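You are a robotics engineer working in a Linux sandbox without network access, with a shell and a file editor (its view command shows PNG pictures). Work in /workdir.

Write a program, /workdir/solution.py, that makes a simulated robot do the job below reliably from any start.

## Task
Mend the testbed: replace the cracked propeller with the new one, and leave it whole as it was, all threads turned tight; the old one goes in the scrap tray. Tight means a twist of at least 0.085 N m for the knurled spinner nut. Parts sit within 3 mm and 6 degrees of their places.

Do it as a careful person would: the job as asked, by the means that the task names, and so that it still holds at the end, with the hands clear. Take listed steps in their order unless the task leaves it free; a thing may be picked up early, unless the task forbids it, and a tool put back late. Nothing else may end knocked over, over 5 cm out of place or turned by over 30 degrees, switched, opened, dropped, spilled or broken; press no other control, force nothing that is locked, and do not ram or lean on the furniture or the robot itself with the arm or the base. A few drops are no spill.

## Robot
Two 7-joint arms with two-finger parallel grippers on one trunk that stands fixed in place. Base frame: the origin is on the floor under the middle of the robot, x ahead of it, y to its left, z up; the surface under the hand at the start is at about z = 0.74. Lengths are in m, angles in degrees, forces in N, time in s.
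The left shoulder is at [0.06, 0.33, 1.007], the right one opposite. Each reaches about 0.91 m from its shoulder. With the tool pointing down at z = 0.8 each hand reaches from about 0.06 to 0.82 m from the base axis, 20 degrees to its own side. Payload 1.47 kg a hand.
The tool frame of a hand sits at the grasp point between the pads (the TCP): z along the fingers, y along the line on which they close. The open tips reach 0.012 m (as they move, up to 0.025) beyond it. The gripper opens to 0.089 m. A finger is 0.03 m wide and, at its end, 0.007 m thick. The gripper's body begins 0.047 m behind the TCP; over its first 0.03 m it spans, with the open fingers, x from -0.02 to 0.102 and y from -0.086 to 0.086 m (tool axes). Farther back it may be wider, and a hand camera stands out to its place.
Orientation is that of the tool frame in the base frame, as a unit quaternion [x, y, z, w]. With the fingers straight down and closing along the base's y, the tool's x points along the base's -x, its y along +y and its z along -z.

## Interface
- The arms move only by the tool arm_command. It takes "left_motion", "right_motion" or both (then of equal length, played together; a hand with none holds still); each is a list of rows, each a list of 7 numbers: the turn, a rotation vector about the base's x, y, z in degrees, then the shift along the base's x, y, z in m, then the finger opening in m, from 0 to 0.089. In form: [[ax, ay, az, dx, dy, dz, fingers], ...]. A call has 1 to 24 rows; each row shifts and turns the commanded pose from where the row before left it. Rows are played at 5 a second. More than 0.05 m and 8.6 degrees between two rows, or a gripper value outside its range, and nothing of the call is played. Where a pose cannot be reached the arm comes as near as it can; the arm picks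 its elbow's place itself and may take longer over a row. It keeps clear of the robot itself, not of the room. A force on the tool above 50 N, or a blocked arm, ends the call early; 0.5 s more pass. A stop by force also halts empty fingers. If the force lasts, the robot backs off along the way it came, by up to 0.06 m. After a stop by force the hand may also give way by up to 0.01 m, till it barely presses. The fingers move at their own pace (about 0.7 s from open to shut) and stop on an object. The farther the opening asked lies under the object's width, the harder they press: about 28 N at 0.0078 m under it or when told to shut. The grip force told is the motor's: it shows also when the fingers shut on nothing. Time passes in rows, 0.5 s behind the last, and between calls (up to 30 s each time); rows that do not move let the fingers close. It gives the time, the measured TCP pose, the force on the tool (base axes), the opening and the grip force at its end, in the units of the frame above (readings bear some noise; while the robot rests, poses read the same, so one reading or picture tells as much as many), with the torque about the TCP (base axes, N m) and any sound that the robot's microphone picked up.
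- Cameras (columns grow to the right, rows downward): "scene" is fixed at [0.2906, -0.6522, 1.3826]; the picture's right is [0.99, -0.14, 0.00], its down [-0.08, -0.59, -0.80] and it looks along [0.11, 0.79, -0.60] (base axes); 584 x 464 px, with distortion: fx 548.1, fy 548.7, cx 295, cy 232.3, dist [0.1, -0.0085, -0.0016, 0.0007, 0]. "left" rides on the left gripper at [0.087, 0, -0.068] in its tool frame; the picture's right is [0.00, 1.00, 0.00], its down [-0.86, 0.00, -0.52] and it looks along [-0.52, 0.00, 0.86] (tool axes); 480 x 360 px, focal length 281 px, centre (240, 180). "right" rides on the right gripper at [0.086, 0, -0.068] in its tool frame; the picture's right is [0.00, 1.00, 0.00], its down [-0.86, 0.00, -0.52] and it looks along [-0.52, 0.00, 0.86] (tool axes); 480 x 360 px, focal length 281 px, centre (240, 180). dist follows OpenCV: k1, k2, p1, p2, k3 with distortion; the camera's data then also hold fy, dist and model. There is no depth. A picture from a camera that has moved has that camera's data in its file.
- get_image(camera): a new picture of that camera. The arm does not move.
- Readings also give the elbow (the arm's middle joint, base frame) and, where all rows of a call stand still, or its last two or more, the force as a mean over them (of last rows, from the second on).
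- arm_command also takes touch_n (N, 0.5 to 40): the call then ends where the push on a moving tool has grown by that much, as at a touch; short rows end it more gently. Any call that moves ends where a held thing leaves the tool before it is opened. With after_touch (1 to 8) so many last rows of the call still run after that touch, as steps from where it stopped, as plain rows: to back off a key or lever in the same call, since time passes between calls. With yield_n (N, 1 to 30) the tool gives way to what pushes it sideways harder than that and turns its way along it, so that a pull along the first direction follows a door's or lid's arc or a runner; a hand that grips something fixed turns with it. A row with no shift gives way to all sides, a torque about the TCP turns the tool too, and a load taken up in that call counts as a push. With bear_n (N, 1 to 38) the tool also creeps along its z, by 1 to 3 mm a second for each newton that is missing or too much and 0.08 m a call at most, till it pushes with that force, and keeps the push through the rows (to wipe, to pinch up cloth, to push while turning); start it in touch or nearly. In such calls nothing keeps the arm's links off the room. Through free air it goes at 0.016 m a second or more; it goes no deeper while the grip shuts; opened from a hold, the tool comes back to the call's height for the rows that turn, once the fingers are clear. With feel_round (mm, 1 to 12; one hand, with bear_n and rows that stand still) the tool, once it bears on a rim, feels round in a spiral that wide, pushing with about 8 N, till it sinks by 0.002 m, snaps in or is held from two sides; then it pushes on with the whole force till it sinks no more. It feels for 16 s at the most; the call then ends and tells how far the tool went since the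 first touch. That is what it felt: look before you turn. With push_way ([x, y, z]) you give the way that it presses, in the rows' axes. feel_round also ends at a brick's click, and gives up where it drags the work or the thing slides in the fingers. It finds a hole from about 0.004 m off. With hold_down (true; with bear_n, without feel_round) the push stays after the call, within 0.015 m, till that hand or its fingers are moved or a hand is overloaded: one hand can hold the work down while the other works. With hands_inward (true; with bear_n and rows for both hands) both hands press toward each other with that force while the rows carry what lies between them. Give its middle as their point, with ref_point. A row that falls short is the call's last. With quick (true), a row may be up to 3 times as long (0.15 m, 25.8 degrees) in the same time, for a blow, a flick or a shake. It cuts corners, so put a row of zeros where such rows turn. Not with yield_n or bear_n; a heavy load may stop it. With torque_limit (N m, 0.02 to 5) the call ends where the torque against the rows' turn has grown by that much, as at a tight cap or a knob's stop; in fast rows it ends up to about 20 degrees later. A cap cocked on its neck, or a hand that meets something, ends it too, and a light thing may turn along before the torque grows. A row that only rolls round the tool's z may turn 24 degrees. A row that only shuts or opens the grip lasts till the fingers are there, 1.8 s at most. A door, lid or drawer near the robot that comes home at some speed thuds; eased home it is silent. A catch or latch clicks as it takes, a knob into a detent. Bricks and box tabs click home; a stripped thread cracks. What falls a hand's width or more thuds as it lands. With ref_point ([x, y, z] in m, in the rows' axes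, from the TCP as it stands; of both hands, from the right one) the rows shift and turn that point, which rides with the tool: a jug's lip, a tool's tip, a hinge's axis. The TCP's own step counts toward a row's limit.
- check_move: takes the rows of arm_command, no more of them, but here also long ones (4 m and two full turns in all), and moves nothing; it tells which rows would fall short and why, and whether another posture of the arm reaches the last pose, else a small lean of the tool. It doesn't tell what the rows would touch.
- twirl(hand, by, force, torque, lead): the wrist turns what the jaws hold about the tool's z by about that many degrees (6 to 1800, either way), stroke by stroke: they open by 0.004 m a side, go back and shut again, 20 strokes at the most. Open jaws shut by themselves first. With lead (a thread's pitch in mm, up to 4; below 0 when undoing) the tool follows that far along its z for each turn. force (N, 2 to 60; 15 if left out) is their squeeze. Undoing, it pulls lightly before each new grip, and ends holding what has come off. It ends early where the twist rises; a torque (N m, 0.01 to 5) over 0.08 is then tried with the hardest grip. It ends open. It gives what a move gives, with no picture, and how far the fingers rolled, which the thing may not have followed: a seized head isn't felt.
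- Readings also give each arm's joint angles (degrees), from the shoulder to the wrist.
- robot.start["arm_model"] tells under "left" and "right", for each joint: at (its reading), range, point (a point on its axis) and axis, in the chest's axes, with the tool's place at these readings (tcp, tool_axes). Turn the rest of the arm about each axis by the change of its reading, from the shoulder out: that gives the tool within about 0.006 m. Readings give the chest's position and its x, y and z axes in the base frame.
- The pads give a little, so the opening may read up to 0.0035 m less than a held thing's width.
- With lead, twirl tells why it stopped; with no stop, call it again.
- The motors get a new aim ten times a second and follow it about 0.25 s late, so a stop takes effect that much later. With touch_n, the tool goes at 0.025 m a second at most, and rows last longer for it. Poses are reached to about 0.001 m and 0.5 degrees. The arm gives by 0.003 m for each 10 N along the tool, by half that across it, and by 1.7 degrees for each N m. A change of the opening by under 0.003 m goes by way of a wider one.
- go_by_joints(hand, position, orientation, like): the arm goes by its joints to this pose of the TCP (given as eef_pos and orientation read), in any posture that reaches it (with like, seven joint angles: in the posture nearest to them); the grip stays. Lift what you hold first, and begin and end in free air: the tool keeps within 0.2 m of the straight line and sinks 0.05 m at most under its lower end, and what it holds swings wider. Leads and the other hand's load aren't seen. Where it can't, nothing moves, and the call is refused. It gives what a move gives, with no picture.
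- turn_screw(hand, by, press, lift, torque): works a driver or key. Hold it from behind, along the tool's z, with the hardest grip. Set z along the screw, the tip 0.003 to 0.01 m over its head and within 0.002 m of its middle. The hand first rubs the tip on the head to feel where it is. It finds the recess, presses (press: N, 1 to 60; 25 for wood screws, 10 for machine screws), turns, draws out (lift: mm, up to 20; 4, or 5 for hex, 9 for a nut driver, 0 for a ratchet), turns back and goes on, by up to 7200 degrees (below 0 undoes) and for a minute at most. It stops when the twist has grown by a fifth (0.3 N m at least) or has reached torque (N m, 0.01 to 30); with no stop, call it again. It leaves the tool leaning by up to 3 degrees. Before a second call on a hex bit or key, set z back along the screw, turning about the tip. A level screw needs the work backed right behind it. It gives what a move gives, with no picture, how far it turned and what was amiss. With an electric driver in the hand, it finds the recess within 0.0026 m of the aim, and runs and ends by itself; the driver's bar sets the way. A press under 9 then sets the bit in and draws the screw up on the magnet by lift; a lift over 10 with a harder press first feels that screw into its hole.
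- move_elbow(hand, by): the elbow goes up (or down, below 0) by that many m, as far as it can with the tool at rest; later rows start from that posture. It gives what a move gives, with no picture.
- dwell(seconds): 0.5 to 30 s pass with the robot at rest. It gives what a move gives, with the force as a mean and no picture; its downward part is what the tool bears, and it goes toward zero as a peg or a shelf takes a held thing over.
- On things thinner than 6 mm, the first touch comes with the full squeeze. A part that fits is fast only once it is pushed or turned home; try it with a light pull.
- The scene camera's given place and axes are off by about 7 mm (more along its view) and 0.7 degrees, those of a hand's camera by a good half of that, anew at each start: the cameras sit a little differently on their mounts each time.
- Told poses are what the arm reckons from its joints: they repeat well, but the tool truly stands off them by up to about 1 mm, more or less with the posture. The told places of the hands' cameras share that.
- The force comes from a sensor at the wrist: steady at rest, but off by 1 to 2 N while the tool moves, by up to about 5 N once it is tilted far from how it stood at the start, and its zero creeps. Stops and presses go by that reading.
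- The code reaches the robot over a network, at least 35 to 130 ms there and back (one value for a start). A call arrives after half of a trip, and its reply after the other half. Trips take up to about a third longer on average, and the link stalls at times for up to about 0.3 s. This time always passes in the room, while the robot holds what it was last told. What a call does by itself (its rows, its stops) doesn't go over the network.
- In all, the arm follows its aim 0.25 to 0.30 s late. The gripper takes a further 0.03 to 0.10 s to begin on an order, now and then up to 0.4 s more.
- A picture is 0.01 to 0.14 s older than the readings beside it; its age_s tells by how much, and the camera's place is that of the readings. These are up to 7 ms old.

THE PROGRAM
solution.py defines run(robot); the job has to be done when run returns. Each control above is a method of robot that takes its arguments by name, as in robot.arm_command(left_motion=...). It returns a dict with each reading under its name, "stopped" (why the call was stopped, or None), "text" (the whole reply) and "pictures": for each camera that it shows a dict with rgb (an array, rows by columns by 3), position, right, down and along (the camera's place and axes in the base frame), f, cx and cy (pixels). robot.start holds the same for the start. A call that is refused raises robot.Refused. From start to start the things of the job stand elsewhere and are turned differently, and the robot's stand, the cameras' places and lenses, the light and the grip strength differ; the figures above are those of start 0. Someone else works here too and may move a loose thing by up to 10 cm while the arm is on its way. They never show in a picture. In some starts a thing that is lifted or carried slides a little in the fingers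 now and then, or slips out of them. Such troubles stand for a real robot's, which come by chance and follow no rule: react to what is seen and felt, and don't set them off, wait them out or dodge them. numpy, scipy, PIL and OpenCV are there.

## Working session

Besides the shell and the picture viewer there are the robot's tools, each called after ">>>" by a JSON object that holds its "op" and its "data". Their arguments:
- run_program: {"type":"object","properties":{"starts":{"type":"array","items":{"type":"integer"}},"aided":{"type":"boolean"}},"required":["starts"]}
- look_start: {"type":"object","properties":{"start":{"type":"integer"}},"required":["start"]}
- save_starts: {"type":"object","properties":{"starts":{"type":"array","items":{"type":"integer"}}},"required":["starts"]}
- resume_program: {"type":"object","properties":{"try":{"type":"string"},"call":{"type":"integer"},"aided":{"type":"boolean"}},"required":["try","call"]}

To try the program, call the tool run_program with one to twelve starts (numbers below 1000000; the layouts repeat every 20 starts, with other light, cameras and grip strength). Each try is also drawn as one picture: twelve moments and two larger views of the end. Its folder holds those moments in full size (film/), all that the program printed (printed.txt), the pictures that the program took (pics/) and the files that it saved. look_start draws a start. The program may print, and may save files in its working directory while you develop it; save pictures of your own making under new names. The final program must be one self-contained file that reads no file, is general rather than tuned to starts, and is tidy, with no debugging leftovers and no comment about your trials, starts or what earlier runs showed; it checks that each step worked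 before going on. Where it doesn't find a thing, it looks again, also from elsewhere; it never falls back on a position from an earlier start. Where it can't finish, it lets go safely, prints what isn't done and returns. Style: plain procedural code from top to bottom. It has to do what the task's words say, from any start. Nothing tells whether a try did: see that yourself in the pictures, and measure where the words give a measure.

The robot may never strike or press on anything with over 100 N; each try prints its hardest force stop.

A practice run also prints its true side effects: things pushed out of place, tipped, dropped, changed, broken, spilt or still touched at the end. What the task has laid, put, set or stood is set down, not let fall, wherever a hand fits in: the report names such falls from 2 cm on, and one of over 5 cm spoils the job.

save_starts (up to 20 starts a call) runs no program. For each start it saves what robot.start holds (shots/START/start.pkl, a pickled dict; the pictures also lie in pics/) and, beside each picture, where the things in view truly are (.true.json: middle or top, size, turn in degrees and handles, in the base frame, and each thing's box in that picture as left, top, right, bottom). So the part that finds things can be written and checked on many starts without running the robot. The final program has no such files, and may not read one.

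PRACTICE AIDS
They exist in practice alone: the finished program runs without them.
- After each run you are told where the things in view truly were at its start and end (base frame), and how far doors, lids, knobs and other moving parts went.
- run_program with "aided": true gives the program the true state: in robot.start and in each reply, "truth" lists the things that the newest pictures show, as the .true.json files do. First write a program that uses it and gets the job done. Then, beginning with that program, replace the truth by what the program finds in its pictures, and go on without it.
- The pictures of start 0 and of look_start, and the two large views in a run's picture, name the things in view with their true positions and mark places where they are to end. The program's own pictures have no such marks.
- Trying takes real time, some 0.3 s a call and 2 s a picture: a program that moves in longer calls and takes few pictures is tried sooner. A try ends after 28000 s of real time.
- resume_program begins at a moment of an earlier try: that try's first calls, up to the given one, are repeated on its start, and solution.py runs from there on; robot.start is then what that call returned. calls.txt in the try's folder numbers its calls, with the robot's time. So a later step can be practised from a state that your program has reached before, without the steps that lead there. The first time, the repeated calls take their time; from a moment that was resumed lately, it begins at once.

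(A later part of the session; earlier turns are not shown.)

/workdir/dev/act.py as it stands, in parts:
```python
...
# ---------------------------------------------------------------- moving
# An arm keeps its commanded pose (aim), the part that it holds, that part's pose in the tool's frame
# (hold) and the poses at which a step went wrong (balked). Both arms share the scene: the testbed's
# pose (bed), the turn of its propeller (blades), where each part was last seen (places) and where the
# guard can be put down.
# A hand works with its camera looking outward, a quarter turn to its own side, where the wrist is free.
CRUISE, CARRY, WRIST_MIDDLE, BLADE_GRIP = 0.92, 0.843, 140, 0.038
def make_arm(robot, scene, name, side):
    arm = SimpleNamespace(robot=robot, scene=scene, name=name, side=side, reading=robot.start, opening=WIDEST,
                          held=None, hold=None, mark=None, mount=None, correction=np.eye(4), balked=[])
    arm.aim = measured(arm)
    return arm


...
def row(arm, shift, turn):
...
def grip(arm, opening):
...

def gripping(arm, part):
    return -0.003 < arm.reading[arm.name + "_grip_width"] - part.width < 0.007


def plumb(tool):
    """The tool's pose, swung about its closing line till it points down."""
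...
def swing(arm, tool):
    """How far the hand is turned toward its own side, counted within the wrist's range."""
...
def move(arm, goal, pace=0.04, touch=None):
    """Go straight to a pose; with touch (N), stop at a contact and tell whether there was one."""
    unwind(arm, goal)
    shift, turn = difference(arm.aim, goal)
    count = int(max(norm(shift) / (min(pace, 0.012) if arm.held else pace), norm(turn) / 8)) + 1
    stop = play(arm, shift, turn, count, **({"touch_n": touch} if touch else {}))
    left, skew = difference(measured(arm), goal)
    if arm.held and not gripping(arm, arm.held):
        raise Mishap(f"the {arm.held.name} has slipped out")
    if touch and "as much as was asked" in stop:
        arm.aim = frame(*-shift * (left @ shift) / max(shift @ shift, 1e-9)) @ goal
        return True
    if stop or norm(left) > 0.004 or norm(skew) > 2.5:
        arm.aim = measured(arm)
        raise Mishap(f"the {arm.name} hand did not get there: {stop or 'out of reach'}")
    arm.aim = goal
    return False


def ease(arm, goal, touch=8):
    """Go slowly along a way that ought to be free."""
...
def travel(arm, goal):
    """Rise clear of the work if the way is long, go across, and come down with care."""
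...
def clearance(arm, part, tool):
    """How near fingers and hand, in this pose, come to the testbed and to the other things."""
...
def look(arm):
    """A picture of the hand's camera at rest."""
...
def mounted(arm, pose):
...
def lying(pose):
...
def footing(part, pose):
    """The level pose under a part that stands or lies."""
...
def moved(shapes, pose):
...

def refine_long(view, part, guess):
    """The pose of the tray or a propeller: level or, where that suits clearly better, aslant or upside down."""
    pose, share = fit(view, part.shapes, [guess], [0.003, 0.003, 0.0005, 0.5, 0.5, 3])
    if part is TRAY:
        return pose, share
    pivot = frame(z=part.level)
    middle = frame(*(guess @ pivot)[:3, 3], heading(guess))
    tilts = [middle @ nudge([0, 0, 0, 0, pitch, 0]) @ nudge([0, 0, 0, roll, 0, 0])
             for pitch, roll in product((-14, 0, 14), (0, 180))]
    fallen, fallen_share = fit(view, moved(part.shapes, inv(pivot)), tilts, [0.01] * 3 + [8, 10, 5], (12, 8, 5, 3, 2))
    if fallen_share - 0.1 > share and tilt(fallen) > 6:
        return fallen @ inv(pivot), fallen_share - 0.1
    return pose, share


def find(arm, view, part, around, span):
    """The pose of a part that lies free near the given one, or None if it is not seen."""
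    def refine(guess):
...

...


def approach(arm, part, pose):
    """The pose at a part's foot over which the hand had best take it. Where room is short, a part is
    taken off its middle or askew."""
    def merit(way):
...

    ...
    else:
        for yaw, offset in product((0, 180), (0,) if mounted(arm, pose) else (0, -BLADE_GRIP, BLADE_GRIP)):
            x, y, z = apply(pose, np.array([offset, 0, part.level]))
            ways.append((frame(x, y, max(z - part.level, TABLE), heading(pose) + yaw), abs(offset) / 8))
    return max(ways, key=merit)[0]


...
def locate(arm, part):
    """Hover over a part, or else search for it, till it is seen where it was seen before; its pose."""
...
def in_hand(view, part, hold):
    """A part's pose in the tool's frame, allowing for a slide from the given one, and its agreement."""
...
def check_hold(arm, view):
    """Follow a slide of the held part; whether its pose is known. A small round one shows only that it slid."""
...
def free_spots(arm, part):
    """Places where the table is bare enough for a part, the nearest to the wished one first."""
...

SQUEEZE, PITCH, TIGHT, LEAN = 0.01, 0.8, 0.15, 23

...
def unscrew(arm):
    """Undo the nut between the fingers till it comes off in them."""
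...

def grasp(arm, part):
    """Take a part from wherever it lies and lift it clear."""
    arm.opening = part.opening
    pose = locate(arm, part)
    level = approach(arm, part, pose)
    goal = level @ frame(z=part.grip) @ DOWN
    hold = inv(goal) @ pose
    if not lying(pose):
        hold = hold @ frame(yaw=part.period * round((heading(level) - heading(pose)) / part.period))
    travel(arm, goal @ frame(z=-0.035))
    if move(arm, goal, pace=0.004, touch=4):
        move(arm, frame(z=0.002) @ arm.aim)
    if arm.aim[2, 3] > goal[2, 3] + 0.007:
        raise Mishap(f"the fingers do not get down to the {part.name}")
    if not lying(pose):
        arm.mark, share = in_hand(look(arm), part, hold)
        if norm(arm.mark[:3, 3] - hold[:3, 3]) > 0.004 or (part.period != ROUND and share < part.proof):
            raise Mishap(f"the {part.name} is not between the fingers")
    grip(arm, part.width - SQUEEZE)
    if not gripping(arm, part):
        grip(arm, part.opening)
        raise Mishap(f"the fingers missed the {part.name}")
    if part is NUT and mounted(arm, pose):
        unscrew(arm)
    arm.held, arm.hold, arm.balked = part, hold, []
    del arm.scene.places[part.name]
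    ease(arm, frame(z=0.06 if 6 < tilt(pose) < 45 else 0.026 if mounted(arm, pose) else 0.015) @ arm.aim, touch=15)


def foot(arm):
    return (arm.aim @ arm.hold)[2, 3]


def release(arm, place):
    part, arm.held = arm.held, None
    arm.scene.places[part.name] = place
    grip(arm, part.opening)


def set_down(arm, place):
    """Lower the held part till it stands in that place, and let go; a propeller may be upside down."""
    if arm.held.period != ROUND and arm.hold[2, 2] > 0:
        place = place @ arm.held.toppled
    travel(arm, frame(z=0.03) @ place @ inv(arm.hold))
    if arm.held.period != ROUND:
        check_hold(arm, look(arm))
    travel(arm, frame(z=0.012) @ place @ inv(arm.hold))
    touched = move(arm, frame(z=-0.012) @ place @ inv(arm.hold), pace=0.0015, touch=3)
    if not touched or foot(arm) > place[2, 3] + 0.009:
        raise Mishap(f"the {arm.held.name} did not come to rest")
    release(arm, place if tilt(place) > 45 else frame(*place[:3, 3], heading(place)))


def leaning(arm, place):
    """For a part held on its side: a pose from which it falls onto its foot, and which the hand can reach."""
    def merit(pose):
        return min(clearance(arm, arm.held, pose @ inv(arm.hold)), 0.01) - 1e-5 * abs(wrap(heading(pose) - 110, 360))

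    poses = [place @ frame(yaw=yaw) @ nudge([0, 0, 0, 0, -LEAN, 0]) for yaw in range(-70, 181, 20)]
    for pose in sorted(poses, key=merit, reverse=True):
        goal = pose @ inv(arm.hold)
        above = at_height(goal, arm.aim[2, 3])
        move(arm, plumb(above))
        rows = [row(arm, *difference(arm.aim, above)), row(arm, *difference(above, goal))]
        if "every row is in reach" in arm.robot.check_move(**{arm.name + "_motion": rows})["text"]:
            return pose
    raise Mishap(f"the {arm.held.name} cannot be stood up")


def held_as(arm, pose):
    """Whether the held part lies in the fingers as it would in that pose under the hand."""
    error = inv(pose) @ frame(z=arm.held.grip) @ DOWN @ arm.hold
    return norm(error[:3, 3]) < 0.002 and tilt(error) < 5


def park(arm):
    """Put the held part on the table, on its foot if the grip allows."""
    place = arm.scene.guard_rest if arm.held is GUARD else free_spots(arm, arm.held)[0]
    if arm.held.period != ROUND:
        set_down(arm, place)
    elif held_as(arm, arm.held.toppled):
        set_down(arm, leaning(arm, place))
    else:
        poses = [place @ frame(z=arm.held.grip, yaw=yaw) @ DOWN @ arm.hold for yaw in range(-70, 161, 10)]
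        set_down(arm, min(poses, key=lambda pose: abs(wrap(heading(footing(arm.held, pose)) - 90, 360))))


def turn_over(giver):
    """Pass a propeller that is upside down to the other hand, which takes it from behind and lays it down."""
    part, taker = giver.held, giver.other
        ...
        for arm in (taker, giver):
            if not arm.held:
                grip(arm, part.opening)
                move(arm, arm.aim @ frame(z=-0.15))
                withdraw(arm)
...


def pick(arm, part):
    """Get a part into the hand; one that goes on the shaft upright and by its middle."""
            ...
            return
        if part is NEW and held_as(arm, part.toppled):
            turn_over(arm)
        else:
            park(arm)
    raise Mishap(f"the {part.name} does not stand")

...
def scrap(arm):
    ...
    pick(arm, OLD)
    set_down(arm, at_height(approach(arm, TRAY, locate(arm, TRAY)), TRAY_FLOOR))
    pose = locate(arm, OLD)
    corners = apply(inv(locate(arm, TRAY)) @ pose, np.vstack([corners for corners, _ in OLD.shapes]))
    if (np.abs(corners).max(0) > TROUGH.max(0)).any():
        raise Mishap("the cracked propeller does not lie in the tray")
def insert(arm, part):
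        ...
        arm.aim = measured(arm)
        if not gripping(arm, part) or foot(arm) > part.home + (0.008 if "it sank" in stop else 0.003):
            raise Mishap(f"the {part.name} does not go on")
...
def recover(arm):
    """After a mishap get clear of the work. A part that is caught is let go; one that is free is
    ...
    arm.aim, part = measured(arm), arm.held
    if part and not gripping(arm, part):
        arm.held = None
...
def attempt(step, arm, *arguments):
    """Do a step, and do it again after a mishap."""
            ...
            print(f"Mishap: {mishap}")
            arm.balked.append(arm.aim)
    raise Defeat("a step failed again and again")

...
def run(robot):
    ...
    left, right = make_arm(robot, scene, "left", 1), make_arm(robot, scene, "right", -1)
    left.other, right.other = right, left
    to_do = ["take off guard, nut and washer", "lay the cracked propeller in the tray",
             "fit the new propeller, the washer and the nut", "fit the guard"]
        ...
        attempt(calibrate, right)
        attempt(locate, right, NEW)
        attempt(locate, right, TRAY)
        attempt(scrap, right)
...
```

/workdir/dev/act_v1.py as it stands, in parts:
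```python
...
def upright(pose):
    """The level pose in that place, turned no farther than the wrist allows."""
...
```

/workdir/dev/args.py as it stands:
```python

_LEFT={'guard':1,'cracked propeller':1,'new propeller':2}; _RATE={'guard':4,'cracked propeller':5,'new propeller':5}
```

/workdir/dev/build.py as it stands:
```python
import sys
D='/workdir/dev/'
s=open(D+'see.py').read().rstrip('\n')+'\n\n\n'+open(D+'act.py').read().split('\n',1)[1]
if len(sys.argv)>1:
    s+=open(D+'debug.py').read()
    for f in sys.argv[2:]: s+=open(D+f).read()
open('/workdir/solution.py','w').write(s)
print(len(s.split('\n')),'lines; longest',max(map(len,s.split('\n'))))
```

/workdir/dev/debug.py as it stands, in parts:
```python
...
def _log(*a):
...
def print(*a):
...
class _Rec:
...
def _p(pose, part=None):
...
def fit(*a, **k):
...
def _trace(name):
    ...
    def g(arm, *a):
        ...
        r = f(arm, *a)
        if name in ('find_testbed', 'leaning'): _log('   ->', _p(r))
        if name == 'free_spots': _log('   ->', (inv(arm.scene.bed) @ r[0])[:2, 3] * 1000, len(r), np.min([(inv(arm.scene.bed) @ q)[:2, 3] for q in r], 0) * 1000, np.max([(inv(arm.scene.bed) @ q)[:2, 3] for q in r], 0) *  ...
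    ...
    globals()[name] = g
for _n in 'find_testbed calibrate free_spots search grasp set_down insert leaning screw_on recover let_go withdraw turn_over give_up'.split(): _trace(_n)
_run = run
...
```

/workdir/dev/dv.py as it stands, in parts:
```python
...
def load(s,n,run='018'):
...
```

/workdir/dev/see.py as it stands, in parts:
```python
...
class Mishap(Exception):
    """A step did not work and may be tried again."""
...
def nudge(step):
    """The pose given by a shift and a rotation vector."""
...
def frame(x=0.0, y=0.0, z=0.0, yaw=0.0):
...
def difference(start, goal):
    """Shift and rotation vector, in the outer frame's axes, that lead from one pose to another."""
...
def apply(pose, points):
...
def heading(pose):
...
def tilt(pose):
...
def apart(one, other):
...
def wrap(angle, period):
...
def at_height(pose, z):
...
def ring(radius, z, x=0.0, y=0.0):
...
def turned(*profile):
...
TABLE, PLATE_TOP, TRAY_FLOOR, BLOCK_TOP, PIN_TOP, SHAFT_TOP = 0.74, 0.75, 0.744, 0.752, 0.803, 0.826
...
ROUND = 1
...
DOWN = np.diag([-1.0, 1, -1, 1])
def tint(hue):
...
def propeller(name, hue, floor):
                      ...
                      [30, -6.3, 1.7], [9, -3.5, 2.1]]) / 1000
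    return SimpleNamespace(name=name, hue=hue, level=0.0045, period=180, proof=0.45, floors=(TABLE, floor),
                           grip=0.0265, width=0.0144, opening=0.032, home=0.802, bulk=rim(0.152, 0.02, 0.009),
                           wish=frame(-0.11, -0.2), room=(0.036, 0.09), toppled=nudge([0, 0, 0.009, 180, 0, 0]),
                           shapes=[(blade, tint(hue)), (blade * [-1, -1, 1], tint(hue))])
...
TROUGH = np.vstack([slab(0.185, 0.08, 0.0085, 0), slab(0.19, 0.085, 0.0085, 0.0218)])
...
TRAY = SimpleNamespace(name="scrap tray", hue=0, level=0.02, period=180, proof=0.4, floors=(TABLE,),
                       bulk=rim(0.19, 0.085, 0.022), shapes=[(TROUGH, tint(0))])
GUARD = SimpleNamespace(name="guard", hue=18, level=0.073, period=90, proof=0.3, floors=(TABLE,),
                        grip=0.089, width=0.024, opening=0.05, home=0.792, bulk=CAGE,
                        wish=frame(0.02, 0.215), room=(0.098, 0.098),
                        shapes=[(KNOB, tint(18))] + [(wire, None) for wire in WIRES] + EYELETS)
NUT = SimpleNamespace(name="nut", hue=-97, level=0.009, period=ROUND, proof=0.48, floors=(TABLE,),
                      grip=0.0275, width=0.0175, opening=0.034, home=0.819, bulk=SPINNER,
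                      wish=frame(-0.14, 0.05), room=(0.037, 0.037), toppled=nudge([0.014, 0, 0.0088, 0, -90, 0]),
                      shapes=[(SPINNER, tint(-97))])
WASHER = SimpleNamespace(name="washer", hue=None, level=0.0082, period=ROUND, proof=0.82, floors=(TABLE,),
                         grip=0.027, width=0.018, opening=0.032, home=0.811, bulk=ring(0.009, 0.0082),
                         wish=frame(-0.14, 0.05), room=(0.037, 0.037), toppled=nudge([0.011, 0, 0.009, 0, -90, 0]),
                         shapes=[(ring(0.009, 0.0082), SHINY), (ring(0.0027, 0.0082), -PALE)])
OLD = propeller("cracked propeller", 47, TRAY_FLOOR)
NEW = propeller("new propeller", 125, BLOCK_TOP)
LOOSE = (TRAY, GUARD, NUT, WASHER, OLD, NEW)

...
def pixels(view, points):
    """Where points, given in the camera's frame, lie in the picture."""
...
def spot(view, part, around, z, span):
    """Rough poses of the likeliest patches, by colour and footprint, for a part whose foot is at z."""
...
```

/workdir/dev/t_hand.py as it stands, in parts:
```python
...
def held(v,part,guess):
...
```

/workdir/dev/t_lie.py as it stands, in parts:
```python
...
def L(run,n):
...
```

```bash
cd /workdir/dev; cat > t_side.py <<'E'
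from t_lie import *
import glob, sys, re
from multiprocessing import Pool
HUB=np.vstack([ring(0.0072,0),ring(0.0072,0.009)])
def fallen(view, part, guess, shapes, rolls, sp):
    pivot = frame(z=part.level)
    middle = frame(*(guess @ pivot)[:3, 3], heading(guess))
    tilts = [middle @ nudge([0, 0, 0, 0, pitch, 0]) @ nudge([0, 0, 0, roll, 0, 0]) for pitch, roll in product((-14, 0, 14), rolls)]
    P,q = fit(view, moved(shapes, inv(pivot)), tilts, [0.01] * 3 + [sp, 10, 5], (12, 8, 5, 3, 2))
    return P,q
def job(a):
    f,name=a
    part=NEW if name[0]=='n' else OLD
    run, n = f.split('/')[-2], f.split('/')[-1][:-4]
    v = L(run, n); T = v.d['truth'][name]; t = time.time()
    px=pixels(v,apply(inv(v.camera),np.array([T['centre']])))[0]
    if not (30<px[0]<450 and 20<px[1]<340): return None
    around = frame(*T['centre'])
    gs = spot(v, part, around, PLATE_TOP, 0.08)[:1]
    s='%s %s %s t%3d d%.2f'%(run[4:], n, name[:3],T['tilt'],norm(v.camera[:3,3]-T['centre']))
    if not gs: return s+' NOSPOT'
    for shapes in (part.shapes, part.shapes+[(HUB,tint(part.hue))]):
        P,q=fallen(v,part,gs[0],shapes,(0,180,80,-80),15)
        s+=' | q %.2f e%3.0f t%4.0f y%3.0f'%(q,norm(P[:3,3]-T['centre'])*1000,tilt(P)-T['tilt'],wrap(heading(P)-T['yaw'],180))
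    return s+' %.1fs'%(time.time()-t)
def cases():
    out=[]
    for d in sorted(glob.glob('../runs/029_*')):
        seen={}
        for f in sorted(glob.glob(d+'/v*.pkl'))[25:]:
            D=pickle.load(open(f,'rb'))
            for name in ('new propeller','cracked propeller'):
                T=D['truth'].get(name)
                if T and T['tilt']>25 and D['held']!=name:
                    k=(name,T['tilt']//5,tuple(np.round(D['tool'][:3,3],2)))
                    if k not in seen: seen[k]=1; out.append((f,name))
    return out
if __name__ == '__main__':
    with Pool(2) as p:
        for r in p.imap(job, cases()):
            if r: print(r)
E
python3 t_side.py
```

```text
start0 v253 new t 75 d0.17 | q 0.41 e 17 t  25 y  0 | q 0.45 e  1 t  -2 y -0 0.8s
start0 v257 new t 75 d0.33 | q 0.51 e 12 t   2 y -1 | q 0.55 e  2 t   1 y -0 0.7s
start0 v260 new t 75 d0.47 | q 0.52 e 20 t   5 y -2 | q 0.52 e 19 t   5 y -2 0.7s
start0 v263 new t 75 d0.36 NOSPOT
start0 v266 new t 75 d0.31 NOSPOT
start0 v272 new t 75 d0.51 | q 0.45 e 15 t   5 y -1 | q 0.44 e  7 t   3 y -1 0.7s
start0 v293 new t 75 d0.51 | q 0.56 e 17 t   8 y -2 | q 0.54 e 12 t   7 y -2 0.7s
start14 v143 cra t150 d0.31 | q 0.83 e  2 t   2 y -0 | q 0.81 e  2 t   2 y -0 0.8s
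start14 v148 cra t150 d0.12 | q 0.48 e  4 t   1 y -0 | q 0.51 e  2 t   2 y -0 0.9s
start14 v152 cra t150 d0.43 NOSPOT
start14 v155 cra t150 d0.38 | q 0.59 e 12 t   4 y  6 | q 0.50 e  3 t   5 y  2 0.6s
start14 v169 cra t150 d0.14 | q 0.71 e  3 t   2 y -0 | q 0.66 e  3 t   2 y -0 0.8s
start14 v175 cra t150 d0.10 | q 0.48 e  3 t   1 y -0 | q 0.49 e  2 t   2 y -0 0.9s
start14 v185 cra t151 d0.15 | q 0.74 e  3 t   1 y  1 | q 0.71 e  3 t   2 y  1 0.9s
start14 v190 cra t151 d0.13 | q 0.68 e  2 t   2 y  0 | q 0.63 e  2 t   2 y  0 0.9s
start14 v200 cra t153 d0.14 | q 0.55 e  2 t   2 y  1 | q 0.55 e  2 t   2 y  0 0.9s
start14 v206 cra t153 d0.11 | q 0.44 e  1 t   1 y  0 | q 0.48 e  2 t   2 y  0 0.9s
start14 v214 cra t153 d0.18 | q 0.75 e  3 t   1 y  0 | q 0.72 e  2 t   2 y  0 0.7s
start14 v218 cra t153 d0.15 | q 0.71 e  3 t   2 y  1 | q 0.66 e  2 t   2 y  1 0.7s
start14 v228 cra t154 d0.17 | q 0.75 e  3 t   2 y -1 | q 0.71 e  1 t   1 y -0 0.7s
start14 v252 cra t154 d0.15 | q 0.78 e  1 t   1 y -0 | q 0.76 e  1 t   1 y -0 0.8s
start14 v257 cra t154 d0.13 | q 0.68 e  1 t  -0 y -1 | q 0.63 e  1 t   1 y -1 0.8s
start3 v220 new t180 d0.36 | q 0.75 e  1 t  -0 y  0 | q 0.72 e  3 t  -1 y  0 0.7s
start3 v225 new t180 d0.15 | q 0.88 e  1 t  -1 y  0 | q 0.82 e  1 t  -1 y  0 0.9s
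start3 v236 new t180 d0.13 | q 0.62 e  1 t  -1 y  0 | q 0.61 e  1 t  -2 y  0 1.0s
start3 v240 new t180 d0.10 | q 0.47 e  2 t  -1 y  0 | q 0.48 e  1 t  -2 y  0 0.9s
start3 v302 new t180 d0.15 | q 0.45 e 28 t -17 y -1 | q 0.40 e 25 t -15 y -1 0.8s
start5 v174 new t 90 d0.29 | q 0.66 e  9 t   2 y  1 | q 0.65 e  7 t   2 y  1 0.7s
start5 v177 new t 90 d0.40 | q 0.39 e 34 t  79 y  8 | q 0.33 e 20 t  -0 y  2 0.7s
start5 v180 new t 90 d0.34 | q 0.62 e  5 t   2 y  2 | q 0.59 e  5 t   3 y  1 0.7s
start5 v183 new t 90 d0.33 | q 0.46 e 50 t -14 y-14 | q 0.44 e 40 t  84 y -6 0.7s
start5 v187 new t 90 d0.29 NOSPOT
start5 v190 new t 90 d0.45 | q 0.52 e 13 t   8 y -2 | q 0.50 e 14 t   7 y -0 0.6s
start5 v204 new t 90 d0.33 | q 0.48 e 50 t -10 y-14 | q 0.44 e 43 t  83 y -6 0.7s
start5 v221 new t 90 d0.34 | q 0.65 e  6 t   2 y  2 | q 0.62 e  5 t   2 y  1 0.7s
start5 v271 new t 90 d0.45 | q 0.50 e 17 t   8 y -2 | q 0.52 e 17 t   7 y -1 0.7s
start7 v209 new t 90 d0.35 NOSPOT
start7 v212 new t 90 d0.50 NOSPOT
start7 v215 new t 90 d0.35 | q 0.36 e 15 t  -0 y  4 | q 0.34 e  9 t  -0 y  1 0.7s
start7 v218 new t 90 d0.29 | q 0.62 e  2 t   1 y  4 | q 0.61 e  8 t   1 y  4 0.8s
start9 v163 cra t 66 d0.15 | q 0.31 e 85 t  80 y  0 | q 0.25 e 69 t -39 y -1 0.9s
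start9 v167 cra t 66 d0.32 | q 0.77 e  2 t  -4 y  2 | q 0.75 e  1 t  -4 y  1 0.7s
start9 v172 cra t 66 d0.13 | q 0.33 e 84 t  79 y  0 | q 0.20 e 61 t 102 y  2 0.9s
start9 v180 cra t 66 d0.18 | q 0.62 e  9 t  -2 y  0 | q 0.61 e  3 t  -3 y  0 0.7s
start9 v183 cra t 66 d0.18 | q 0.60 e 13 t  -1 y  0 | q 0.58 e  3 t  -3 y  0 0.8s
start9 v195 cra t 66 d0.14 | q 0.50 e 23 t   5 y  1 | q 0.45 e  8 t  50 y  2 0.9s
start9 v207 cra t150 d0.16 | q 0.75 e  4 t   2 y  1 | q 0.68 e  4 t   2 y  1 0.9s
start9 v212 cra t150 d0.18 | q 0.82 e  3 t   1 y  0 | q 0.77 e  0 t   2 y  0 0.8s
start9 v217 cra t150 d0.16 | q 0.61 e  6 t  -2 y  0 | q 0.54 e  2 t   1 y  0 0.8s
start9 v227 cra t150 d0.16 | q 0.81 e  2 t   1 y  0 | q 0.77 e  1 t   1 y  0 0.8s
start9 v232 cra t150 d0.13 | q 0.66 e  1 t   0 y -1 | q 0.60 e  1 t   1 y -1 0.9s
start9 v268 cra t150 d0.11 | q 0.45 e  5 t  -1 y  0 | q 0.25 e 14 t  -8 y -1 0.9s
start9 v291 cra t180 d0.16 | q 0.80 e  4 t  -5 y -0 | q 0.75 e  2 t  -1 y -0 0.9s
start9 v296 cra t180 d0.25 | q 0.88 e  7 t  -6 y -1 | q 0.82 e  4 t  -2 y -0 0.7s
start9 v301 cra t180 d0.17 | q 0.45 e  4 t  -2 y  0 | q 0.46 e  2 t  -5 y -2 0.9s
start9 v316 new t 90 d0.37 | q 0.43 e  8 t   2 y  5 | q 0.48 e  7 t  -1 y  3 0.6s
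start9 v316 cra t180 d0.39 | q 0.66 e 20 t  -3 y  1 | q 0.59 e 14 t  -2 y  0 0.6s
start9 v319 new t 90 d0.53 | q 0.49 e 16 t  -1 y  7 | q 0.46 e  2 t   1 y  2 0.6s
start9 v319 cra t180 d0.53 NOSPOT
start9 v322 new t 90 d0.40 | q 0.35 e 83 t -30 y -4 | q 0.30 e 64 t  71 y 13 0.6s
start9 v322 cra t180 d0.45 | q 0.48 e 18 t  -6 y  3 | q 0.39 e 32 t -52 y -3 0.6s
start9 v325 new t 90 d0.33 | q 0.57 e 13 t   1 y  4 | q 0.56 e  5 t  -0 y -1 0.7s
start9 v325 cra t180 d0.39 | q 0.64 e  9 t  -6 y  3 | q 0.62 e  2 t  -7 y  4 0.6s
start9 v367 new t 90 d0.15 | q 0.33 e  3 t  -1 y -0 | q 0.29 e  8 t  -1 y  1 0.8s
start9 v367 cra t180 d0.20 | q 0.57 e  6 t  -2 y  0 | q 0.53 e  1 t  -3 y  1 0.8s
start9 v386 new t 90 d0.12 | q 0.30 e 17 t -42 y  1 | q 0.28 e 22 t -43 y  1 0.8s
start9 v457 cra t180 d0.19 | q 0.80 e  4 t  -1 y -0 | q 0.73 e  1 t  -3 y -1 0.8s
start9 v493 cra t180 d0.37 | q 0.88 e 16 t  -5 y  2 | q 0.81 e  6 t  -2 y  1 0.6s
start9 v521 cra t180 d0.38 NOSPOT
start9 v525 cra t180 d0.37 NOSPOT
```

```bash
cd /workdir/dev; python3 - <<'E'
import re
s=open('act.py').read()
def rep(a,b,n=1):
    global s
    assert s.count(a)>=1,a
    if n==1: assert s.count(a)==1,(s.count(a),a)
    s=s.replace(a,b)
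def cut(start,end,new):
    global s
    i=s.index(start); j=s.index(end,i); s=s[:i]+new+s[j:]
rep('''# An arm keeps its commanded pose (aim), the part that it holds, that part's pose in the tool's frame
# (hold) and the poses at which a step went wrong (balked). Both arms share the scene: the testbed's
# pose (bed), the turn of its propeller (blades), where each part was last seen (places) and where the
# guard can be put down.''','''# An arm keeps its commanded pose (aim), the part that it holds, that part's pose in the tool's frame
# (hold), the openings that show it is still there (widths) and the poses at which a grasp went wrong
# (balked). Both arms share the scene: the testbed's pose (bed), the turn of its propeller (blades),
# where each part was last seen (places) and where the guard can be put down.''')
rep("held=None, hold=None, mark=None, mount=None, correction=np.eye(4), balked=[])","held=None, hold=None, widths=None, mark=None, mount=None, correction=np.eye(4), balked=[])")
rep('''def gripping(arm, part):
    return -0.003 < arm.reading[arm.name + "_grip_width"] - part.width < 0.007
''','''def gripping(arm):
    return arm.widths[0] < arm.reading[arm.name + "_grip_width"] < arm.widths[1]
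''')
rep("gripping(arm, arm.held)","gripping(arm)",2)
cut("def refine_long(","def find(",'''def refine_fallen(view, part, guess):
    """The pose of a propeller that may be aslant, on its side or upside down."""
    pivot = frame(z=part.level)
    middle = frame(*(guess @ pivot)[:3, 3], heading(guess))
    tilts = [middle @ nudge([0, 0, 0, 0, pitch, 0]) @ nudge([0, 0, 0, roll, 0, 0])
             for pitch, roll in product((-14, 0, 14), (0, 80, 180, -80))]
    shapes = moved(part.shapes + [(HUB, tint(part.hue))], inv(pivot))
    pose, share = fit(view, shapes, tilts, [0.01] * 3 + [15, 10, 5], (12, 8, 5, 3, 2))
    return pose @ inv(pivot), share


def refine_long(view, part, guess):
    """The pose of the tray or a propeller: level, unless a fallen one suits clearly better."""
    pose, share = fit(view, part.shapes, [guess], [0.003, 0.003, 0.0005, 0.5, 0.5, 3])
    if part is not TRAY:
        fallen, fallen_share = refine_fallen(view, part, guess)
        if fallen_share - 0.05 > share and tilt(fallen) > 6:
            return fallen, fallen_share - 0.05
    return pose, share


''')
rep('''Where room is short, a part is
    taken off its middle or askew."""''','''Where room is short, a round part
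    is taken off its middle or askew, a propeller by a blade; so is one that is not upright."""''')
cut("        for yaw, offset in product((0, 180), (0,) if mounted","    return max(ways, key=merit)[0]",'''        offsets = (0,) * bool(tilt(pose) < 25) + (-BLADE_GRIP, BLADE_GRIP) * (not mounted(arm, pose) or tilt(pose) >= 25)
        for yaw, offset in product((0, 180), offsets):
            x, y, z = apply(pose, np.array([offset, 0, part.level])) - [0, 0, part.level * (2 if offset else 1)]
            ways.append((frame(x, y, max(z, TABLE - 0.001), heading(pose) + yaw), abs(offset) / 8))
''')
rep("SQUEEZE, PITCH, TIGHT, LEAN = 0.01, 0.8, 0.15, 23","SQUEEZE, PINCHED, PITCH, TIGHT, LEAN, ROLL = 0.01, (0.0006, 0.02), 0.8, 0.15, 23, 35")
cut("def grasp(","def foot(",'''def grasp(arm, part):
    """Take a part from wherever it lies and lift it clear. A pinched blade rolls till it lies flat on the pads."""
    arm.opening = part.opening
    pose = locate(arm, part)
    level = approach(arm, part, pose)
    goal = level @ frame(z=part.grip) @ DOWN
    hold, pinch = inv(goal) @ pose, part.period == 180 and apart(level, pose) > 0.02
    if pinch or not lying(pose):
        hold = hold @ frame(yaw=part.period * round((heading(level) - heading(pose)) / part.period))
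    travel(arm, goal @ frame(z=-0.035))
    if move(arm, goal, pace=0.004, touch=4):
        move(arm, frame(z=0.002) @ arm.aim)
    if arm.aim[2, 3] > goal[2, 3] + 0.007:
        raise Mishap(f"the fingers do not get down to the {part.name}")
    if not pinch and not lying(pose):
        arm.mark, share = in_hand(look(arm), part, hold)
        if norm(arm.mark[:3, 3] - hold[:3, 3]) > 0.004 or (part.period != ROUND and share < part.proof):
            raise Mishap(f"the {part.name} is not between the fingers")
    arm.widths = PINCHED if pinch else (part.width - 0.003, part.width + 0.007)
    grip(arm, 0 if pinch else part.width - SQUEEZE)
    if not gripping(arm):
        grip(arm, part.opening)
        raise Mishap(f"the fingers missed the {part.name}")
    if part is NUT and mounted(arm, pose):
        unscrew(arm)
    arm.held, arm.hold, arm.balked = part, hold, []
    del arm.scene.places[part.name]
    askew = part.period != ROUND and (pinch or tilt(pose) > 6)
    ease(arm, frame(z=0.06 if askew else 0.026 if mounted(arm, pose) else 0.015) @ arm.aim, touch=15)
    if askew and part is not GUARD:
        view = look(arm)
        arm.hold = inv(view.tool) @ refine_fallen(view, part, view.tool @ hold)[0]


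''')
cut("def release(","def held_as(",'''def release(arm, place):
    """Let go; from a pinched blade only a little, as the fingers may lean on the table."""
    part, arm.held = arm.held, None
    arm.scene.places[part.name] = place
    grip(arm, arm.reading[arm.name + "_grip_width"] + 0.009 if arm.widths is PINCHED else part.opening)


def set_down(arm, place):
    """Lower the held part till it stands in that place, and let go."""
    travel(arm, frame(z=0.03) @ place @ inv(arm.hold))
    if arm.held.period != ROUND:
        check_hold(arm, look(arm))
    travel(arm, frame(z=0.012) @ place @ inv(arm.hold))
    touched = move(arm, frame(z=-0.012) @ place @ inv(arm.hold), pace=0.0015, touch=3)
    if not touched or foot(arm) > place[2, 3] + 0.009:
        raise Mishap(f"the {arm.held.name} did not come to rest")
    release(arm, place if tilt(place) > 55 else frame(*place[:3, 3], heading(place)))
    if arm.widths is PINCHED:
        move(arm, arm.aim @ frame(z=-0.03), pace=0.005)


def rolled(arm, by):
    """The held propeller's pose over the place where it is set down, rolled toward upright by up to that much."""
    roll = np.degrees(np.arctan2(*(DOWN @ arm.hold)[2, 1:3]))
    roll -= np.clip(roll, -by, by)
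    return nudge([0, 0, 0.011 * min(abs(roll) / 60, 1), roll, 0, 0])


def reachable(arm, poses):
    """Of these poses for the held part, the one that leaves the leaning hand most room and is in its reach."""
    def merit(pose):
        tool = pose @ inv(arm.hold)
        return min(clearance(arm, arm.held, tool), 0.01) - 1e-5 * abs(swing(arm, tool) - 110)

    for pose in sorted(poses, key=merit, reverse=True):
        goal = pose @ inv(arm.hold)
        above = at_height(goal, arm.aim[2, 3])
        move(arm, plumb(above))
        rows = [row(arm, *difference(arm.aim, above)), row(arm, *difference(above, goal))]
        if "every row is in reach" in arm.robot.check_move(**{arm.name + "_motion": rows})["text"]:
            return pose
    raise Mishap(f"the {arm.held.name} cannot be stood up")


''')
cut("def park(","def pick(",'''def park(arm):
    """Put the held part on the table; one that is held on its side is leant so that it falls onto its foot."""
    place = arm.scene.guard_rest if arm.held is GUARD else free_spots(arm, arm.held)[0]
    if arm.held in (OLD, NEW):
        place = reachable(arm, [place @ frame(yaw=yaw) @ rolled(arm, ROLL) for yaw in (0, 180)])
    elif held_as(arm, arm.held.toppled):
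        place = reachable(arm, [place @ frame(yaw=yaw) @ nudge([0, 0, 0, 0, -LEAN, 0]) for yaw in range(-70, 181, 20)])
    elif arm.held is not GUARD:
        poses = [place @ frame(z=arm.held.grip, yaw=yaw) @ DOWN @ arm.hold for yaw in range(-70, 161, 10)]
        place = min(poses, key=lambda pose: abs(wrap(heading(footing(arm.held, pose)) - 90, 360)))
    set_down(arm, place)


''')
rep("    elif held_as(arm, arm.held.toppled):\n        place = reach","    elif arm.held is not GUARD and held_as(arm, arm.held.toppled):\n        place = reach")
rep('''        if part is NEW and held_as(arm, part.toppled):
            turn_over(arm)
        else:
            park(arm)
''','''        park(arm)
''')
rep('''    set_down(arm, at_height(approach(arm, TRAY, locate(arm, TRAY)), TRAY_FLOOR))
    pose = locate(arm, OLD)
    corners = apply(inv(locate(arm, TRAY)) @ pose, np.vstack([corners for corners, _ in OLD.shapes]))
    if (np.abs(corners).max(0) > TROUGH.max(0)).any():''','''    set_down(arm, at_height(approach(arm, TRAY, locate(arm, TRAY)), TRAY_FLOOR) @ rolled(arm, 5))
    pose = locate(arm, OLD)
    tips = apply(inv(locate(arm, TRAY)) @ pose, np.array([[-0.076, 0, OLD.level], [0.076, 0, OLD.level]]))
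    if (np.abs(tips) > TROUGH.max(0)).any():''')
rep("if not gripping(arm, part) or foot","if not gripping(arm) or foot")
rep("if part and not gripping(arm, part):","if part and not gripping(arm):")
rep('''            arm.balked.append(arm.aim)
''','''            if not arm.held:
                arm.balked.append(arm.aim)
''')
rep("    left.other, right.other = right, left\n","")
rep("        attempt(locate, right, NEW)\n","        scene.places[BLOCK.name] = attempt(locate, right, NEW)\n")
open('act.py','w').write(s)
s=open('see.py').read()
rep("period=180, proof=0.45,","period=180, proof=0.38,")
rep('''room=(0.036, 0.09), toppled=nudge([0, 0, 0.009, 180, 0, 0]),''','room=(0.036, 0.09),')
rep("KNOB = ","HUB = turned((0.0072, 0), (0.0072, 0.009))\nKNOB = ")
rep("LOOSE = (TRAY, GUARD, NUT, WASHER, OLD, NEW)",'BLOCK = SimpleNamespace(name="block under the new propeller", bulk=ring(0.016, -0.007))\nLOOSE = (TRAY, BLOCK, GUARD, NUT, WASHER, OLD, NEW)')
open('see.py','w').write(s)
s=open('debug.py').read()
rep("insert leaning screw_on recover let_go withdraw turn_over give_up","insert reachable screw_on recover let_go withdraw give_up")
rep("('find_testbed', 'leaning')","('find_testbed', 'reachable')")
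s+='''_refine_fallen = refine_fallen
_grasp2 = grasp
def grasp(arm, part):
    _grasp2(arm, part)
    if arm.widths is PINCHED: _log('   PINCH w', arm.reading[arm.name + '_grip_width'], _p(arm.aim @ arm.hold, part), 'hold', arm.hold[:3, 3] * 1000)
'''
open('debug.py','w').write(s)
E
grep -n "gripping(arm, \|leaning\|turn_over\|\.other" act.py; cat > t_prop.py <<'E'

def run(robot):
    """Resume harness: from a state with a fallen propeller."""
    robot = _Rec(robot)
    scene = SimpleNamespace(bed=None, blades=-90, places={}, guard_rest=None, guard_spots=[])
    right = make_arm(robot, scene, "right", -1)
    scene.bed = frame(*_C, TABLE)
    right.opening = 0.032
    try:
        recover(right)
        attempt(calibrate, right)
        scene.places[BLOCK.name] = frame(*_B, BLOCK_TOP)
        attempt(locate, right, TRAY)
        if _P == 'new': attempt(put_on, right, NEW)
        else: attempt(scrap, right)
        print('DONE')
    except Defeat as d: print('DEFEAT')
E
echo "
_C=(0.413,0.2);_B=(0.327,-0.001);_P='new'" > args.py; python3 build.py debug t_prop.py args.py; grep -n "recover right" ../runs/029_start{3,5,7,14,9}/out.txt | awk -F: '!s[$1]++'; grep -A1 "DROP new" ../runs/029_start9/out.txt;  grep -A2 "458.9 PRINT" ../runs/029_start7/out.txt
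```

```text
510:    """Of these poses for the held part, the one that leaves the leaning hand most room and is in its reach."""
1147 lines; longest 309
../runs/029_start3/out.txt:93: 482.6 #213 recover right
../runs/029_start5/out.txt:68: 416.5 #167 recover right
../runs/029_start7/out.txt:78: 429.2 #184 recover right
../runs/029_start14/out.txt:55: 364.4 #136 recover right
../runs/029_start9/out.txt:58: 378.8 #139 recover right
 688.8 DROP new propeller at [ -77.  -252.5   92.5]
 690.4 PRINT Mishap: the new propeller has slipped out
--
1011.2 DROP new propeller at [ -41.8 -120.6  103. ]
1012.8 PRINT Mishap: the new propeller has slipped out
 458.9 PRINT Mishap: the new propeller has slipped out
 458.9 #202 recover right
 465.7 #205 insert right new propeller
```

>>> {"op": "resume_program", "data": {"try": "029_start3", "call": 215, "aided": true}}

```text
start 3: the program crashed; ended at 906 s after 237 calls; force stops 0; side effects: none; picture: runs/030_start3/film.png
truly, at the start (base frame, m): new propeller middle [0.327, -0.001, 0.756], turned -102.0 degrees; thick washer middle [0.413, 0.2, 0.815], turned -90.0 degrees; wire guard middle [0.413, 0.2, 0.833], turned -90.0 degrees; knurled spinner nut middle [0.413, 0.2, 0.83], turned -90.0 degrees; cracked propeller middle [0.413, 0.2, 0.806], turned -90.0 degrees; scrap top [0.448, -0.03, 0.744], turned -90.0 degrees; scrap tray middle [0.448, -0.03, 0.751], turned -90.0 degrees; propeller block middle [0.327, -0.001, 0.748], turned -102.0 degrees; testbed leaflet middle [0.696, 0.223, 0.873], turned -70.0 degrees; motor carton middle [0.338, -0.24, 0.75], turned -84.0 degrees
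truly, at the end (base frame, m): new propeller middle [0.413, 0.201, 0.806], turned 90.0 degrees; thick washer middle [0.236, 0.215, 0.744], turned -100.0 degrees; wire guard middle [0.432, 0.416, 0.781], turned -90.0 degrees; knurled spinner nut middle [0.272, 0.25, 0.751], turned 112.0 degrees; cracked propeller middle [0.448, -0.029, 0.748], turned -90.0 degrees; scrap top [0.448, -0.03, 0.744], turned -90.0 degrees; propeller block middle [0.327, -0.001, 0.748], turned -102.0 degrees; scrap tray middle [0.448, -0.03, 0.751], turned -90.0 degrees; testbed leaflet middle [0.696, 0.223, 0.873], turned -70.0 degrees; blue plug middle [0.365, 0.637, 0.746], turned -180.0 degrees; yellow plug middle [0.475, 0.62, 0.746], turned -180.0 degrees
truly, parts that move: teal mailer front wall turns from 90 (shut) to 0 (open) degrees: 0 at the start, 0 to 0 on the way, 0 at the end; teal mailer left front ear turns from 90 (shut) to 0 (open) degrees: -0 at the start, -0 to -0 on the way, -0 at the end; teal mailer left outer wall turns from 90 (shut) to 0 (open) degrees: -0 at the start, -0 to -0 on the way, -0 at the end; teal mailer left wall top turns from 90 (shut) to 0 (open) degrees: -0 at the start, -0 to -0 on the way, -0 at the end; teal mailer left inner wall turns from 90 (shut) to 0 (open) degrees: -0 at the start, -0 to -0 on the way, -0 at the end; teal mailer left back ear turns from 90 (shut) to 0 (open) degrees: 0 at the start, 0 to 0 on the way, 0 at the end; teal mailer back wall turns from 90 (shut) to 0 (open) degrees: -0 at the start, -0 to -0 on the way, -0 at the end; teal mailer right outer wall turns from 90 (shut) to 0 (open) degrees: -0 at the start, -0 to -0 on the way, -0 at the end
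Mishap: the new propeller has slipped out
Mishap: the new propeller has slipped out
Traceback (most recent call last):
  File "solution.py", line 1141, in run
    if _P == 'new': attempt(put_on, right, NEW)
                    ~~~~~~~^^^^^^^^^^^^^^^^^^^^
  File "solution.py", line 959, in attempt
    return step(arm, *arguments)
  File "solution.py", line 914, in put_on
    if not sits(arm, part, locate(arm, part)):
                           ~~~~~~^^^^^^^^^^^
  File "solution.py", line 675, in locate
    travel(arm, approach(arm, part, places[part.name]) @ hover @ DOWN)
                ~~~~~~~~^^^^^^^^^^^^^^^^^^^^^^^^^^^^^^
  File "solution.py", line 1110, in approach
    r = _approach(arm, part, pose)
  File "solution.py", line 645, in approach
    offsets = (0,) * bool(tilt(pose) < 25) + (-BLADE_GRIP, BLADE_GRIP) * (not mounted(arm, pose) or tilt(pose) >= 25)
                                             ~~~~~~~~~~~~~~~~~~~~~~~~~~^~~~~~~~~~~~~~~~~~~~~~~~~~~~~~~~~~~~~~~~~~~~~~
TypeError: can't multiply sequence by non-int of type 'numpy.bool'
```

```bash
cd /workdir/runs; grep -v "way yaw" 030_start3/out.txt | cut -c1-200 | sed -n 1,110p | grep -v "^ *File\|^    "
```

```text
   0.0 #0 recover right
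 493.4 #3 calibrate right
 502.6    -> (0.4125 0.2008 0.7400 y-0.1 t0.0) [ 0.3  1.5  1.   0.1 -0.  -0. ]
 502.6 #13 search right scrap tray 
 505.6    find v016 scrap tray (0.4472 -0.0300 0.7397 y90.0 t0.1) err [-0.8  0.  -0.3] y-0.0 q 0.76 0.3s
 512.8    find v020 scrap tray (0.4476 -0.0290 0.7401 y89.9 t0.4) err [-0.4  1.1  0.1] y-0.1 q 0.98 0.1s
 512.8 #20 insert right new propeller
 512.8 #20 grasp right new propeller
 512.8 #20 search right new propeller 
 517.5    find v024 new propeller (0.3578 -0.0115 0.7439 y63.6 t177.2) err [-0.1 -3.7 -4.5] y-0.4 TRUE t180 q 0.76 1.7s
 528.9    find v029 new propeller (0.3570 -0.0080 0.7460 y64.3 t176.8) err [-1.  -0.3 -2.5] y0.3 TRUE t180 q 0.57 1.4s
 538.8    PINCH w 0.002 (0.3541 -0.0045 0.8103 y-115.4 t109.3) err [0.  1.9 2.8] y0.6 TRUE t111 hold [40.1 -4.1 14.9]
 538.8 #35 free_spots right new propeller
 544.9    -> [-170.  -192.1] 212 [-176.1 -274.1] [-166.1 -154.1]
 544.9 #39 reachable right 
 547.5    check ['every row is in reach']
 547.5    -> (0.2421 0.0090 0.7510 y-90.0 t74.4)
 547.5 #41 set_down right 
 559.6    hand v048 new propeller d [-0.1 -0.2  4.2] [0.5 5.9 0.4] q 0.34 (0.2443 0.0087 0.7758 y-87.0 t74.8) err [ 0.6  1.8 -2. ] y5.0 TRUE t76
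 565.1    #51 arm_command [0.2343, -0.0284, 0.7677] w 0.002 F [0.7, -1.3, 1.0] ['stopped in row 11 (right hand): touch'] 
 567.9 #53 grasp right new propeller
 580.5    find v060 new propeller None q 0.00 1.8s
 580.5 #60 search right new propeller 
 587.1    find v064 new propeller None q 0.00 2.4s
 591.5    #65 arm_command [0.3326, 0.3073, 0.9594] w 0.032 F [0.4, -0.2, -0.5] ['right hand out of reach, approached as far as the arm can: row 5 (row 5: the arm is stretched; short by 0.014 m and 0.0
 591.5    miss [ 0.1 13.7  0.6] [-0.1  0.1 -0.1] F [0.4, -0.2, -0.5] goal (0.3327 0.3210 0.9600 y-90.1 t0.0) [60, 66, 43, 20, -39, 99, -16]
 592.6    find v067 new propeller None q 0.00 1.0s
 597.3    find v070 new propeller (0.2428 0.0074 0.7468 y87.6 t74.2) err [-0.8 -0.7  0.1] y-0.4 TRUE t75 q 0.68 2.0s
 611.9    #74 arm_command [0.2458, -0.0306, 0.7648] w 0.032 F [0.1, 0.1, 0.4] ['stopped in row 9 (right hand): touch'] 
 618.1    PINCH w 0.002 (0.2516 0.0077 0.8063 y-95.3 t71.4) err [-0.6 -0.1 -0.2] y-3.3 TRUE t110 hold [38.5  4.5 20.6]
 618.1 #79 free_spots right new propeller
 624.3    -> [-170.  -196.1] 233 [-176.1 -276.1] [-166.  -154.1]
 624.3 #83 reachable right 
 626.7    check ['every row is in reach']
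 626.7    -> (0.2421 0.0050 0.7466 y-90.0 t36.2)
 626.7 #85 set_down right 
 638.6    hand v092 new propeller d [0.9 0.4 0.4] [ 0.7 -0.3 -1. ] q 0.29 (0.2421 0.0053 0.7759 y-89.0 t35.6) err [-0.5  0.2 -0.4] y-10.0 TRUE t144
 643.9    #95 arm_command [0.2559, -0.0291, 0.7717] w 0.002 F [0.8, 1.4, -0.6] ['stopped in row 11 (right hand): touch'] 
 647.0 #97 grasp right new propeller
 659.2    find v104 new propeller (0.2395 0.0040 0.7492 y88.8 t178.6) err [-0.4 -0.1  0.7] y-0.2 TRUE t180 q 0.83 1.4s
 670.5    find v109 new propeller (0.2395 0.0041 0.7490 y88.8 t178.6) err [-0.5 -0.   0.5] y-0.2 TRUE t180 q 0.60 1.4s
 675.6    #111 arm_command [0.2384, -0.0344, 0.7647] w 0.032 F [0.3, 0.3, 0.3] ['stopped in row 9 (right hand): touch'] 
 680.3    #114 arm_command [0.2385, -0.0339, 0.8117] w 0.0 F [0.5, -0.3, -0.3] ['stopped in row 11 (right hand): the held thing left the tool; the commanded pose is now the measured one'] 
 680.3 PRINT Mishap: the new propeller has slipped out
 680.3 #114 recover right
 687.2 #117 insert right new propeller
 687.2 #117 grasp right new propeller
 687.2 #117 search right new propeller 
 692.6    find v121 new propeller (0.2516 0.0036 0.7479 y104.3 t177.3) err [-1.4 -0.2 -0.6] y-0.7 TRUE t180 q 0.63 2.2s
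 705.3    find v126 new propeller (0.2528 0.0027 0.7489 y105.1 t180.0) err [-0.2 -1.3  0.4] y0.1 TRUE t180 q 0.58 1.4s
 710.5    #128 arm_command [0.2628, -0.0343, 0.7648] w 0.032 F [0.3, -0.1, 0.2] ['stopped in row 9 (right hand): touch'] 
 716.7    PINCH w 0.0017 (0.2577 0.0055 0.8012 y-78.9 t70.9) err [-0.4 -0.7 -0.4] y-2.9 TRUE t111 hold [39.4  5.5 25.7]
 716.7 #133 free_spots right new propeller
 722.7    -> [-166.  -190.1] 334 [-176.1 -276.1] [-160.1 -154.1]
 722.7 #137 reachable right 
 725.1    check ['every row is in reach']
 725.1    -> (0.2461 0.0110 0.7465 y-90.0 t35.4)
 725.1 #139 set_down right 
 737.0    hand v146 new propeller d [0.8 0.4 2.1] [ 0.2  4.9 -1.1] q 0.29 (0.2450 0.0115 0.7737 y-92.1 t34.7) err [-1.5 -0.8 -1.6] y-11.1 TRUE t147
 742.7    #149 arm_command [0.2633, -0.0219, 0.7733] w 0.0017 F [0.6, 0.8, -1.1] ['stopped in row 13 (right hand): touch'] 
 745.8 #151 grasp right new propeller
 758.0    find v158 new propeller (0.2461 0.0110 0.7494 y93.6 t178.7) err [ 0.1 -0.1  0.9] y-0.4 TRUE t180 q 0.84 1.5s
 769.2    find v163 new propeller (0.2462 0.0107 0.7491 y93.6 t178.8) err [ 0.2 -0.4  0.6] y-0.4 TRUE t180 q 0.60 1.7s
 779.4    PINCH w 0.002 (0.2508 0.0101 0.8088 y-88.8 t72.1) err [-0.5 -0.4  0.2] y-2.8 TRUE t110 hold [37.2  4.7 16.5]
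 779.4 #169 free_spots right new propeller
 785.6    -> [-168.  -186.1] 219 [-176.1 -274.1] [-168.  -154.1]
 785.6 #173 reachable right 
 791.0    check ['every row is in reach']
 791.0    -> (0.2441 0.0150 0.7466 y90.0 t36.2)
 791.0 #175 set_down right 
 802.9    hand v182 new propeller d [1.  0.3 2.4] [ 0.1  3.5 -0.6] q 0.23 (0.2473 0.0145 0.7744 y88.6 t35.7) err [ 1.9 -0.3 -1.9] y-11.4 TRUE t146
 808.1    #185 arm_command [0.2305, 0.0461, 0.771] w 0.002 F [-0.4, -1.0, 0.6] ['stopped in row 10 (right hand): touch'] 
 811.6 #187 grasp right new propeller
 828.0    find v194 new propeller (0.2448 0.0158 0.7492 y89.8 t178.7) err [-0.2 -0.3  0.7] y-0.2 TRUE t180 q 0.85 1.5s
 839.2    find v199 new propeller (0.2450 0.0157 0.7489 y89.8 t178.7) err [-0.  -0.4  0.4] y-0.2 TRUE t180 q 0.60 1.6s
 849.5    PINCH w 0.002 (0.2412 0.0175 0.8106 y-90.1 t107.1) err [-0.6  1.7  4.2] y0.9 TRUE t111 hold [39.5 -3.9 14.7]
 849.5 #205 free_spots right new propeller
 855.5    -> [-168.  -194.1] 266 [-176.1 -274.1] [-164.1 -154.1]
 855.5 #209 reachable right 
 858.1    #210 arm_command [0.2346, -0.0292, 0.9795] w 0.0 F [0.3, -0.8, -0.2] ['heard: thud'] 
 858.1 PRINT Mishap: the new propeller has slipped out
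 858.1 #210 recover right
 861.9 #212 insert right new propeller
 861.9 #212 grasp right new propeller
 861.9 #212 search right new propeller 
 865.5    find v215 new propeller (0.2402 0.0922 0.7402 y17.2 t0.6) err [-0.8  0.2  0.7] y0.2 q 0.92 2.0s
 878.9    find v220 new propeller (0.2415 0.0924 0.7399 y17.3 t0.8) err [0.5 0.4 0.4] y0.3 q 0.86 1.8s
 885.2    hand v224 new propeller d [-0.7  1.   0.5] [0.1 0.1 0. ] q 0.80 (0.2413 0.0921 0.7402 y-162.7 t0.6) err [0.3 0.1 0.7] y0.3
 895.3    axis v230 (0.4125 0.2006 0.7400 y-0.0 t0.0) q 0.54
 895.3    hand v230 new propeller d [-0.6  0.1  0.5] [-0.4  0.6  0. ] q 0.74 (0.4115 0.1990 0.8436 y-90.1 t0.4) err [-0.5 -0.   0.1] y-0.1
 898.8    axis v234 (0.4124 0.2009 0.7400 y-0.0 t0.0) q 0.50
 898.8    hand v234 new propeller d [-0.  0. -0.] [-0.3  0.   0. ] q 0.75 (0.4121 0.2004 0.8317 y-90.2 t0.5) err [-0.9  0.4  0.2] y-0.2
 904.9    #236 arm_command [0.4124, 0.2011, 0.8291] w 0.0145 F [0.0, -0.9, 0.2] ['stopped in row 22 (right hand): touch'] 
```

```bash
cd /workdir; python3 dev/mont.py /tmp/m.png 3 1 1 runs/030_start3/v{034,038,048,060,064,070}.png
```

```text
[ WARN:0@0.008] global loadsave.cpp:275 findDecoder imread_('runs/030_start3/v034.png'): can't open/read file: check file path/integrity
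Traceback (most recent call last):
  File "/workdir/dev/mont.py", line 7, in <module>
    if rot: i=i[::-1,::-1]
              ~^^^^^^^^^^^
TypeError: 'NoneType' object is not subscriptable
```

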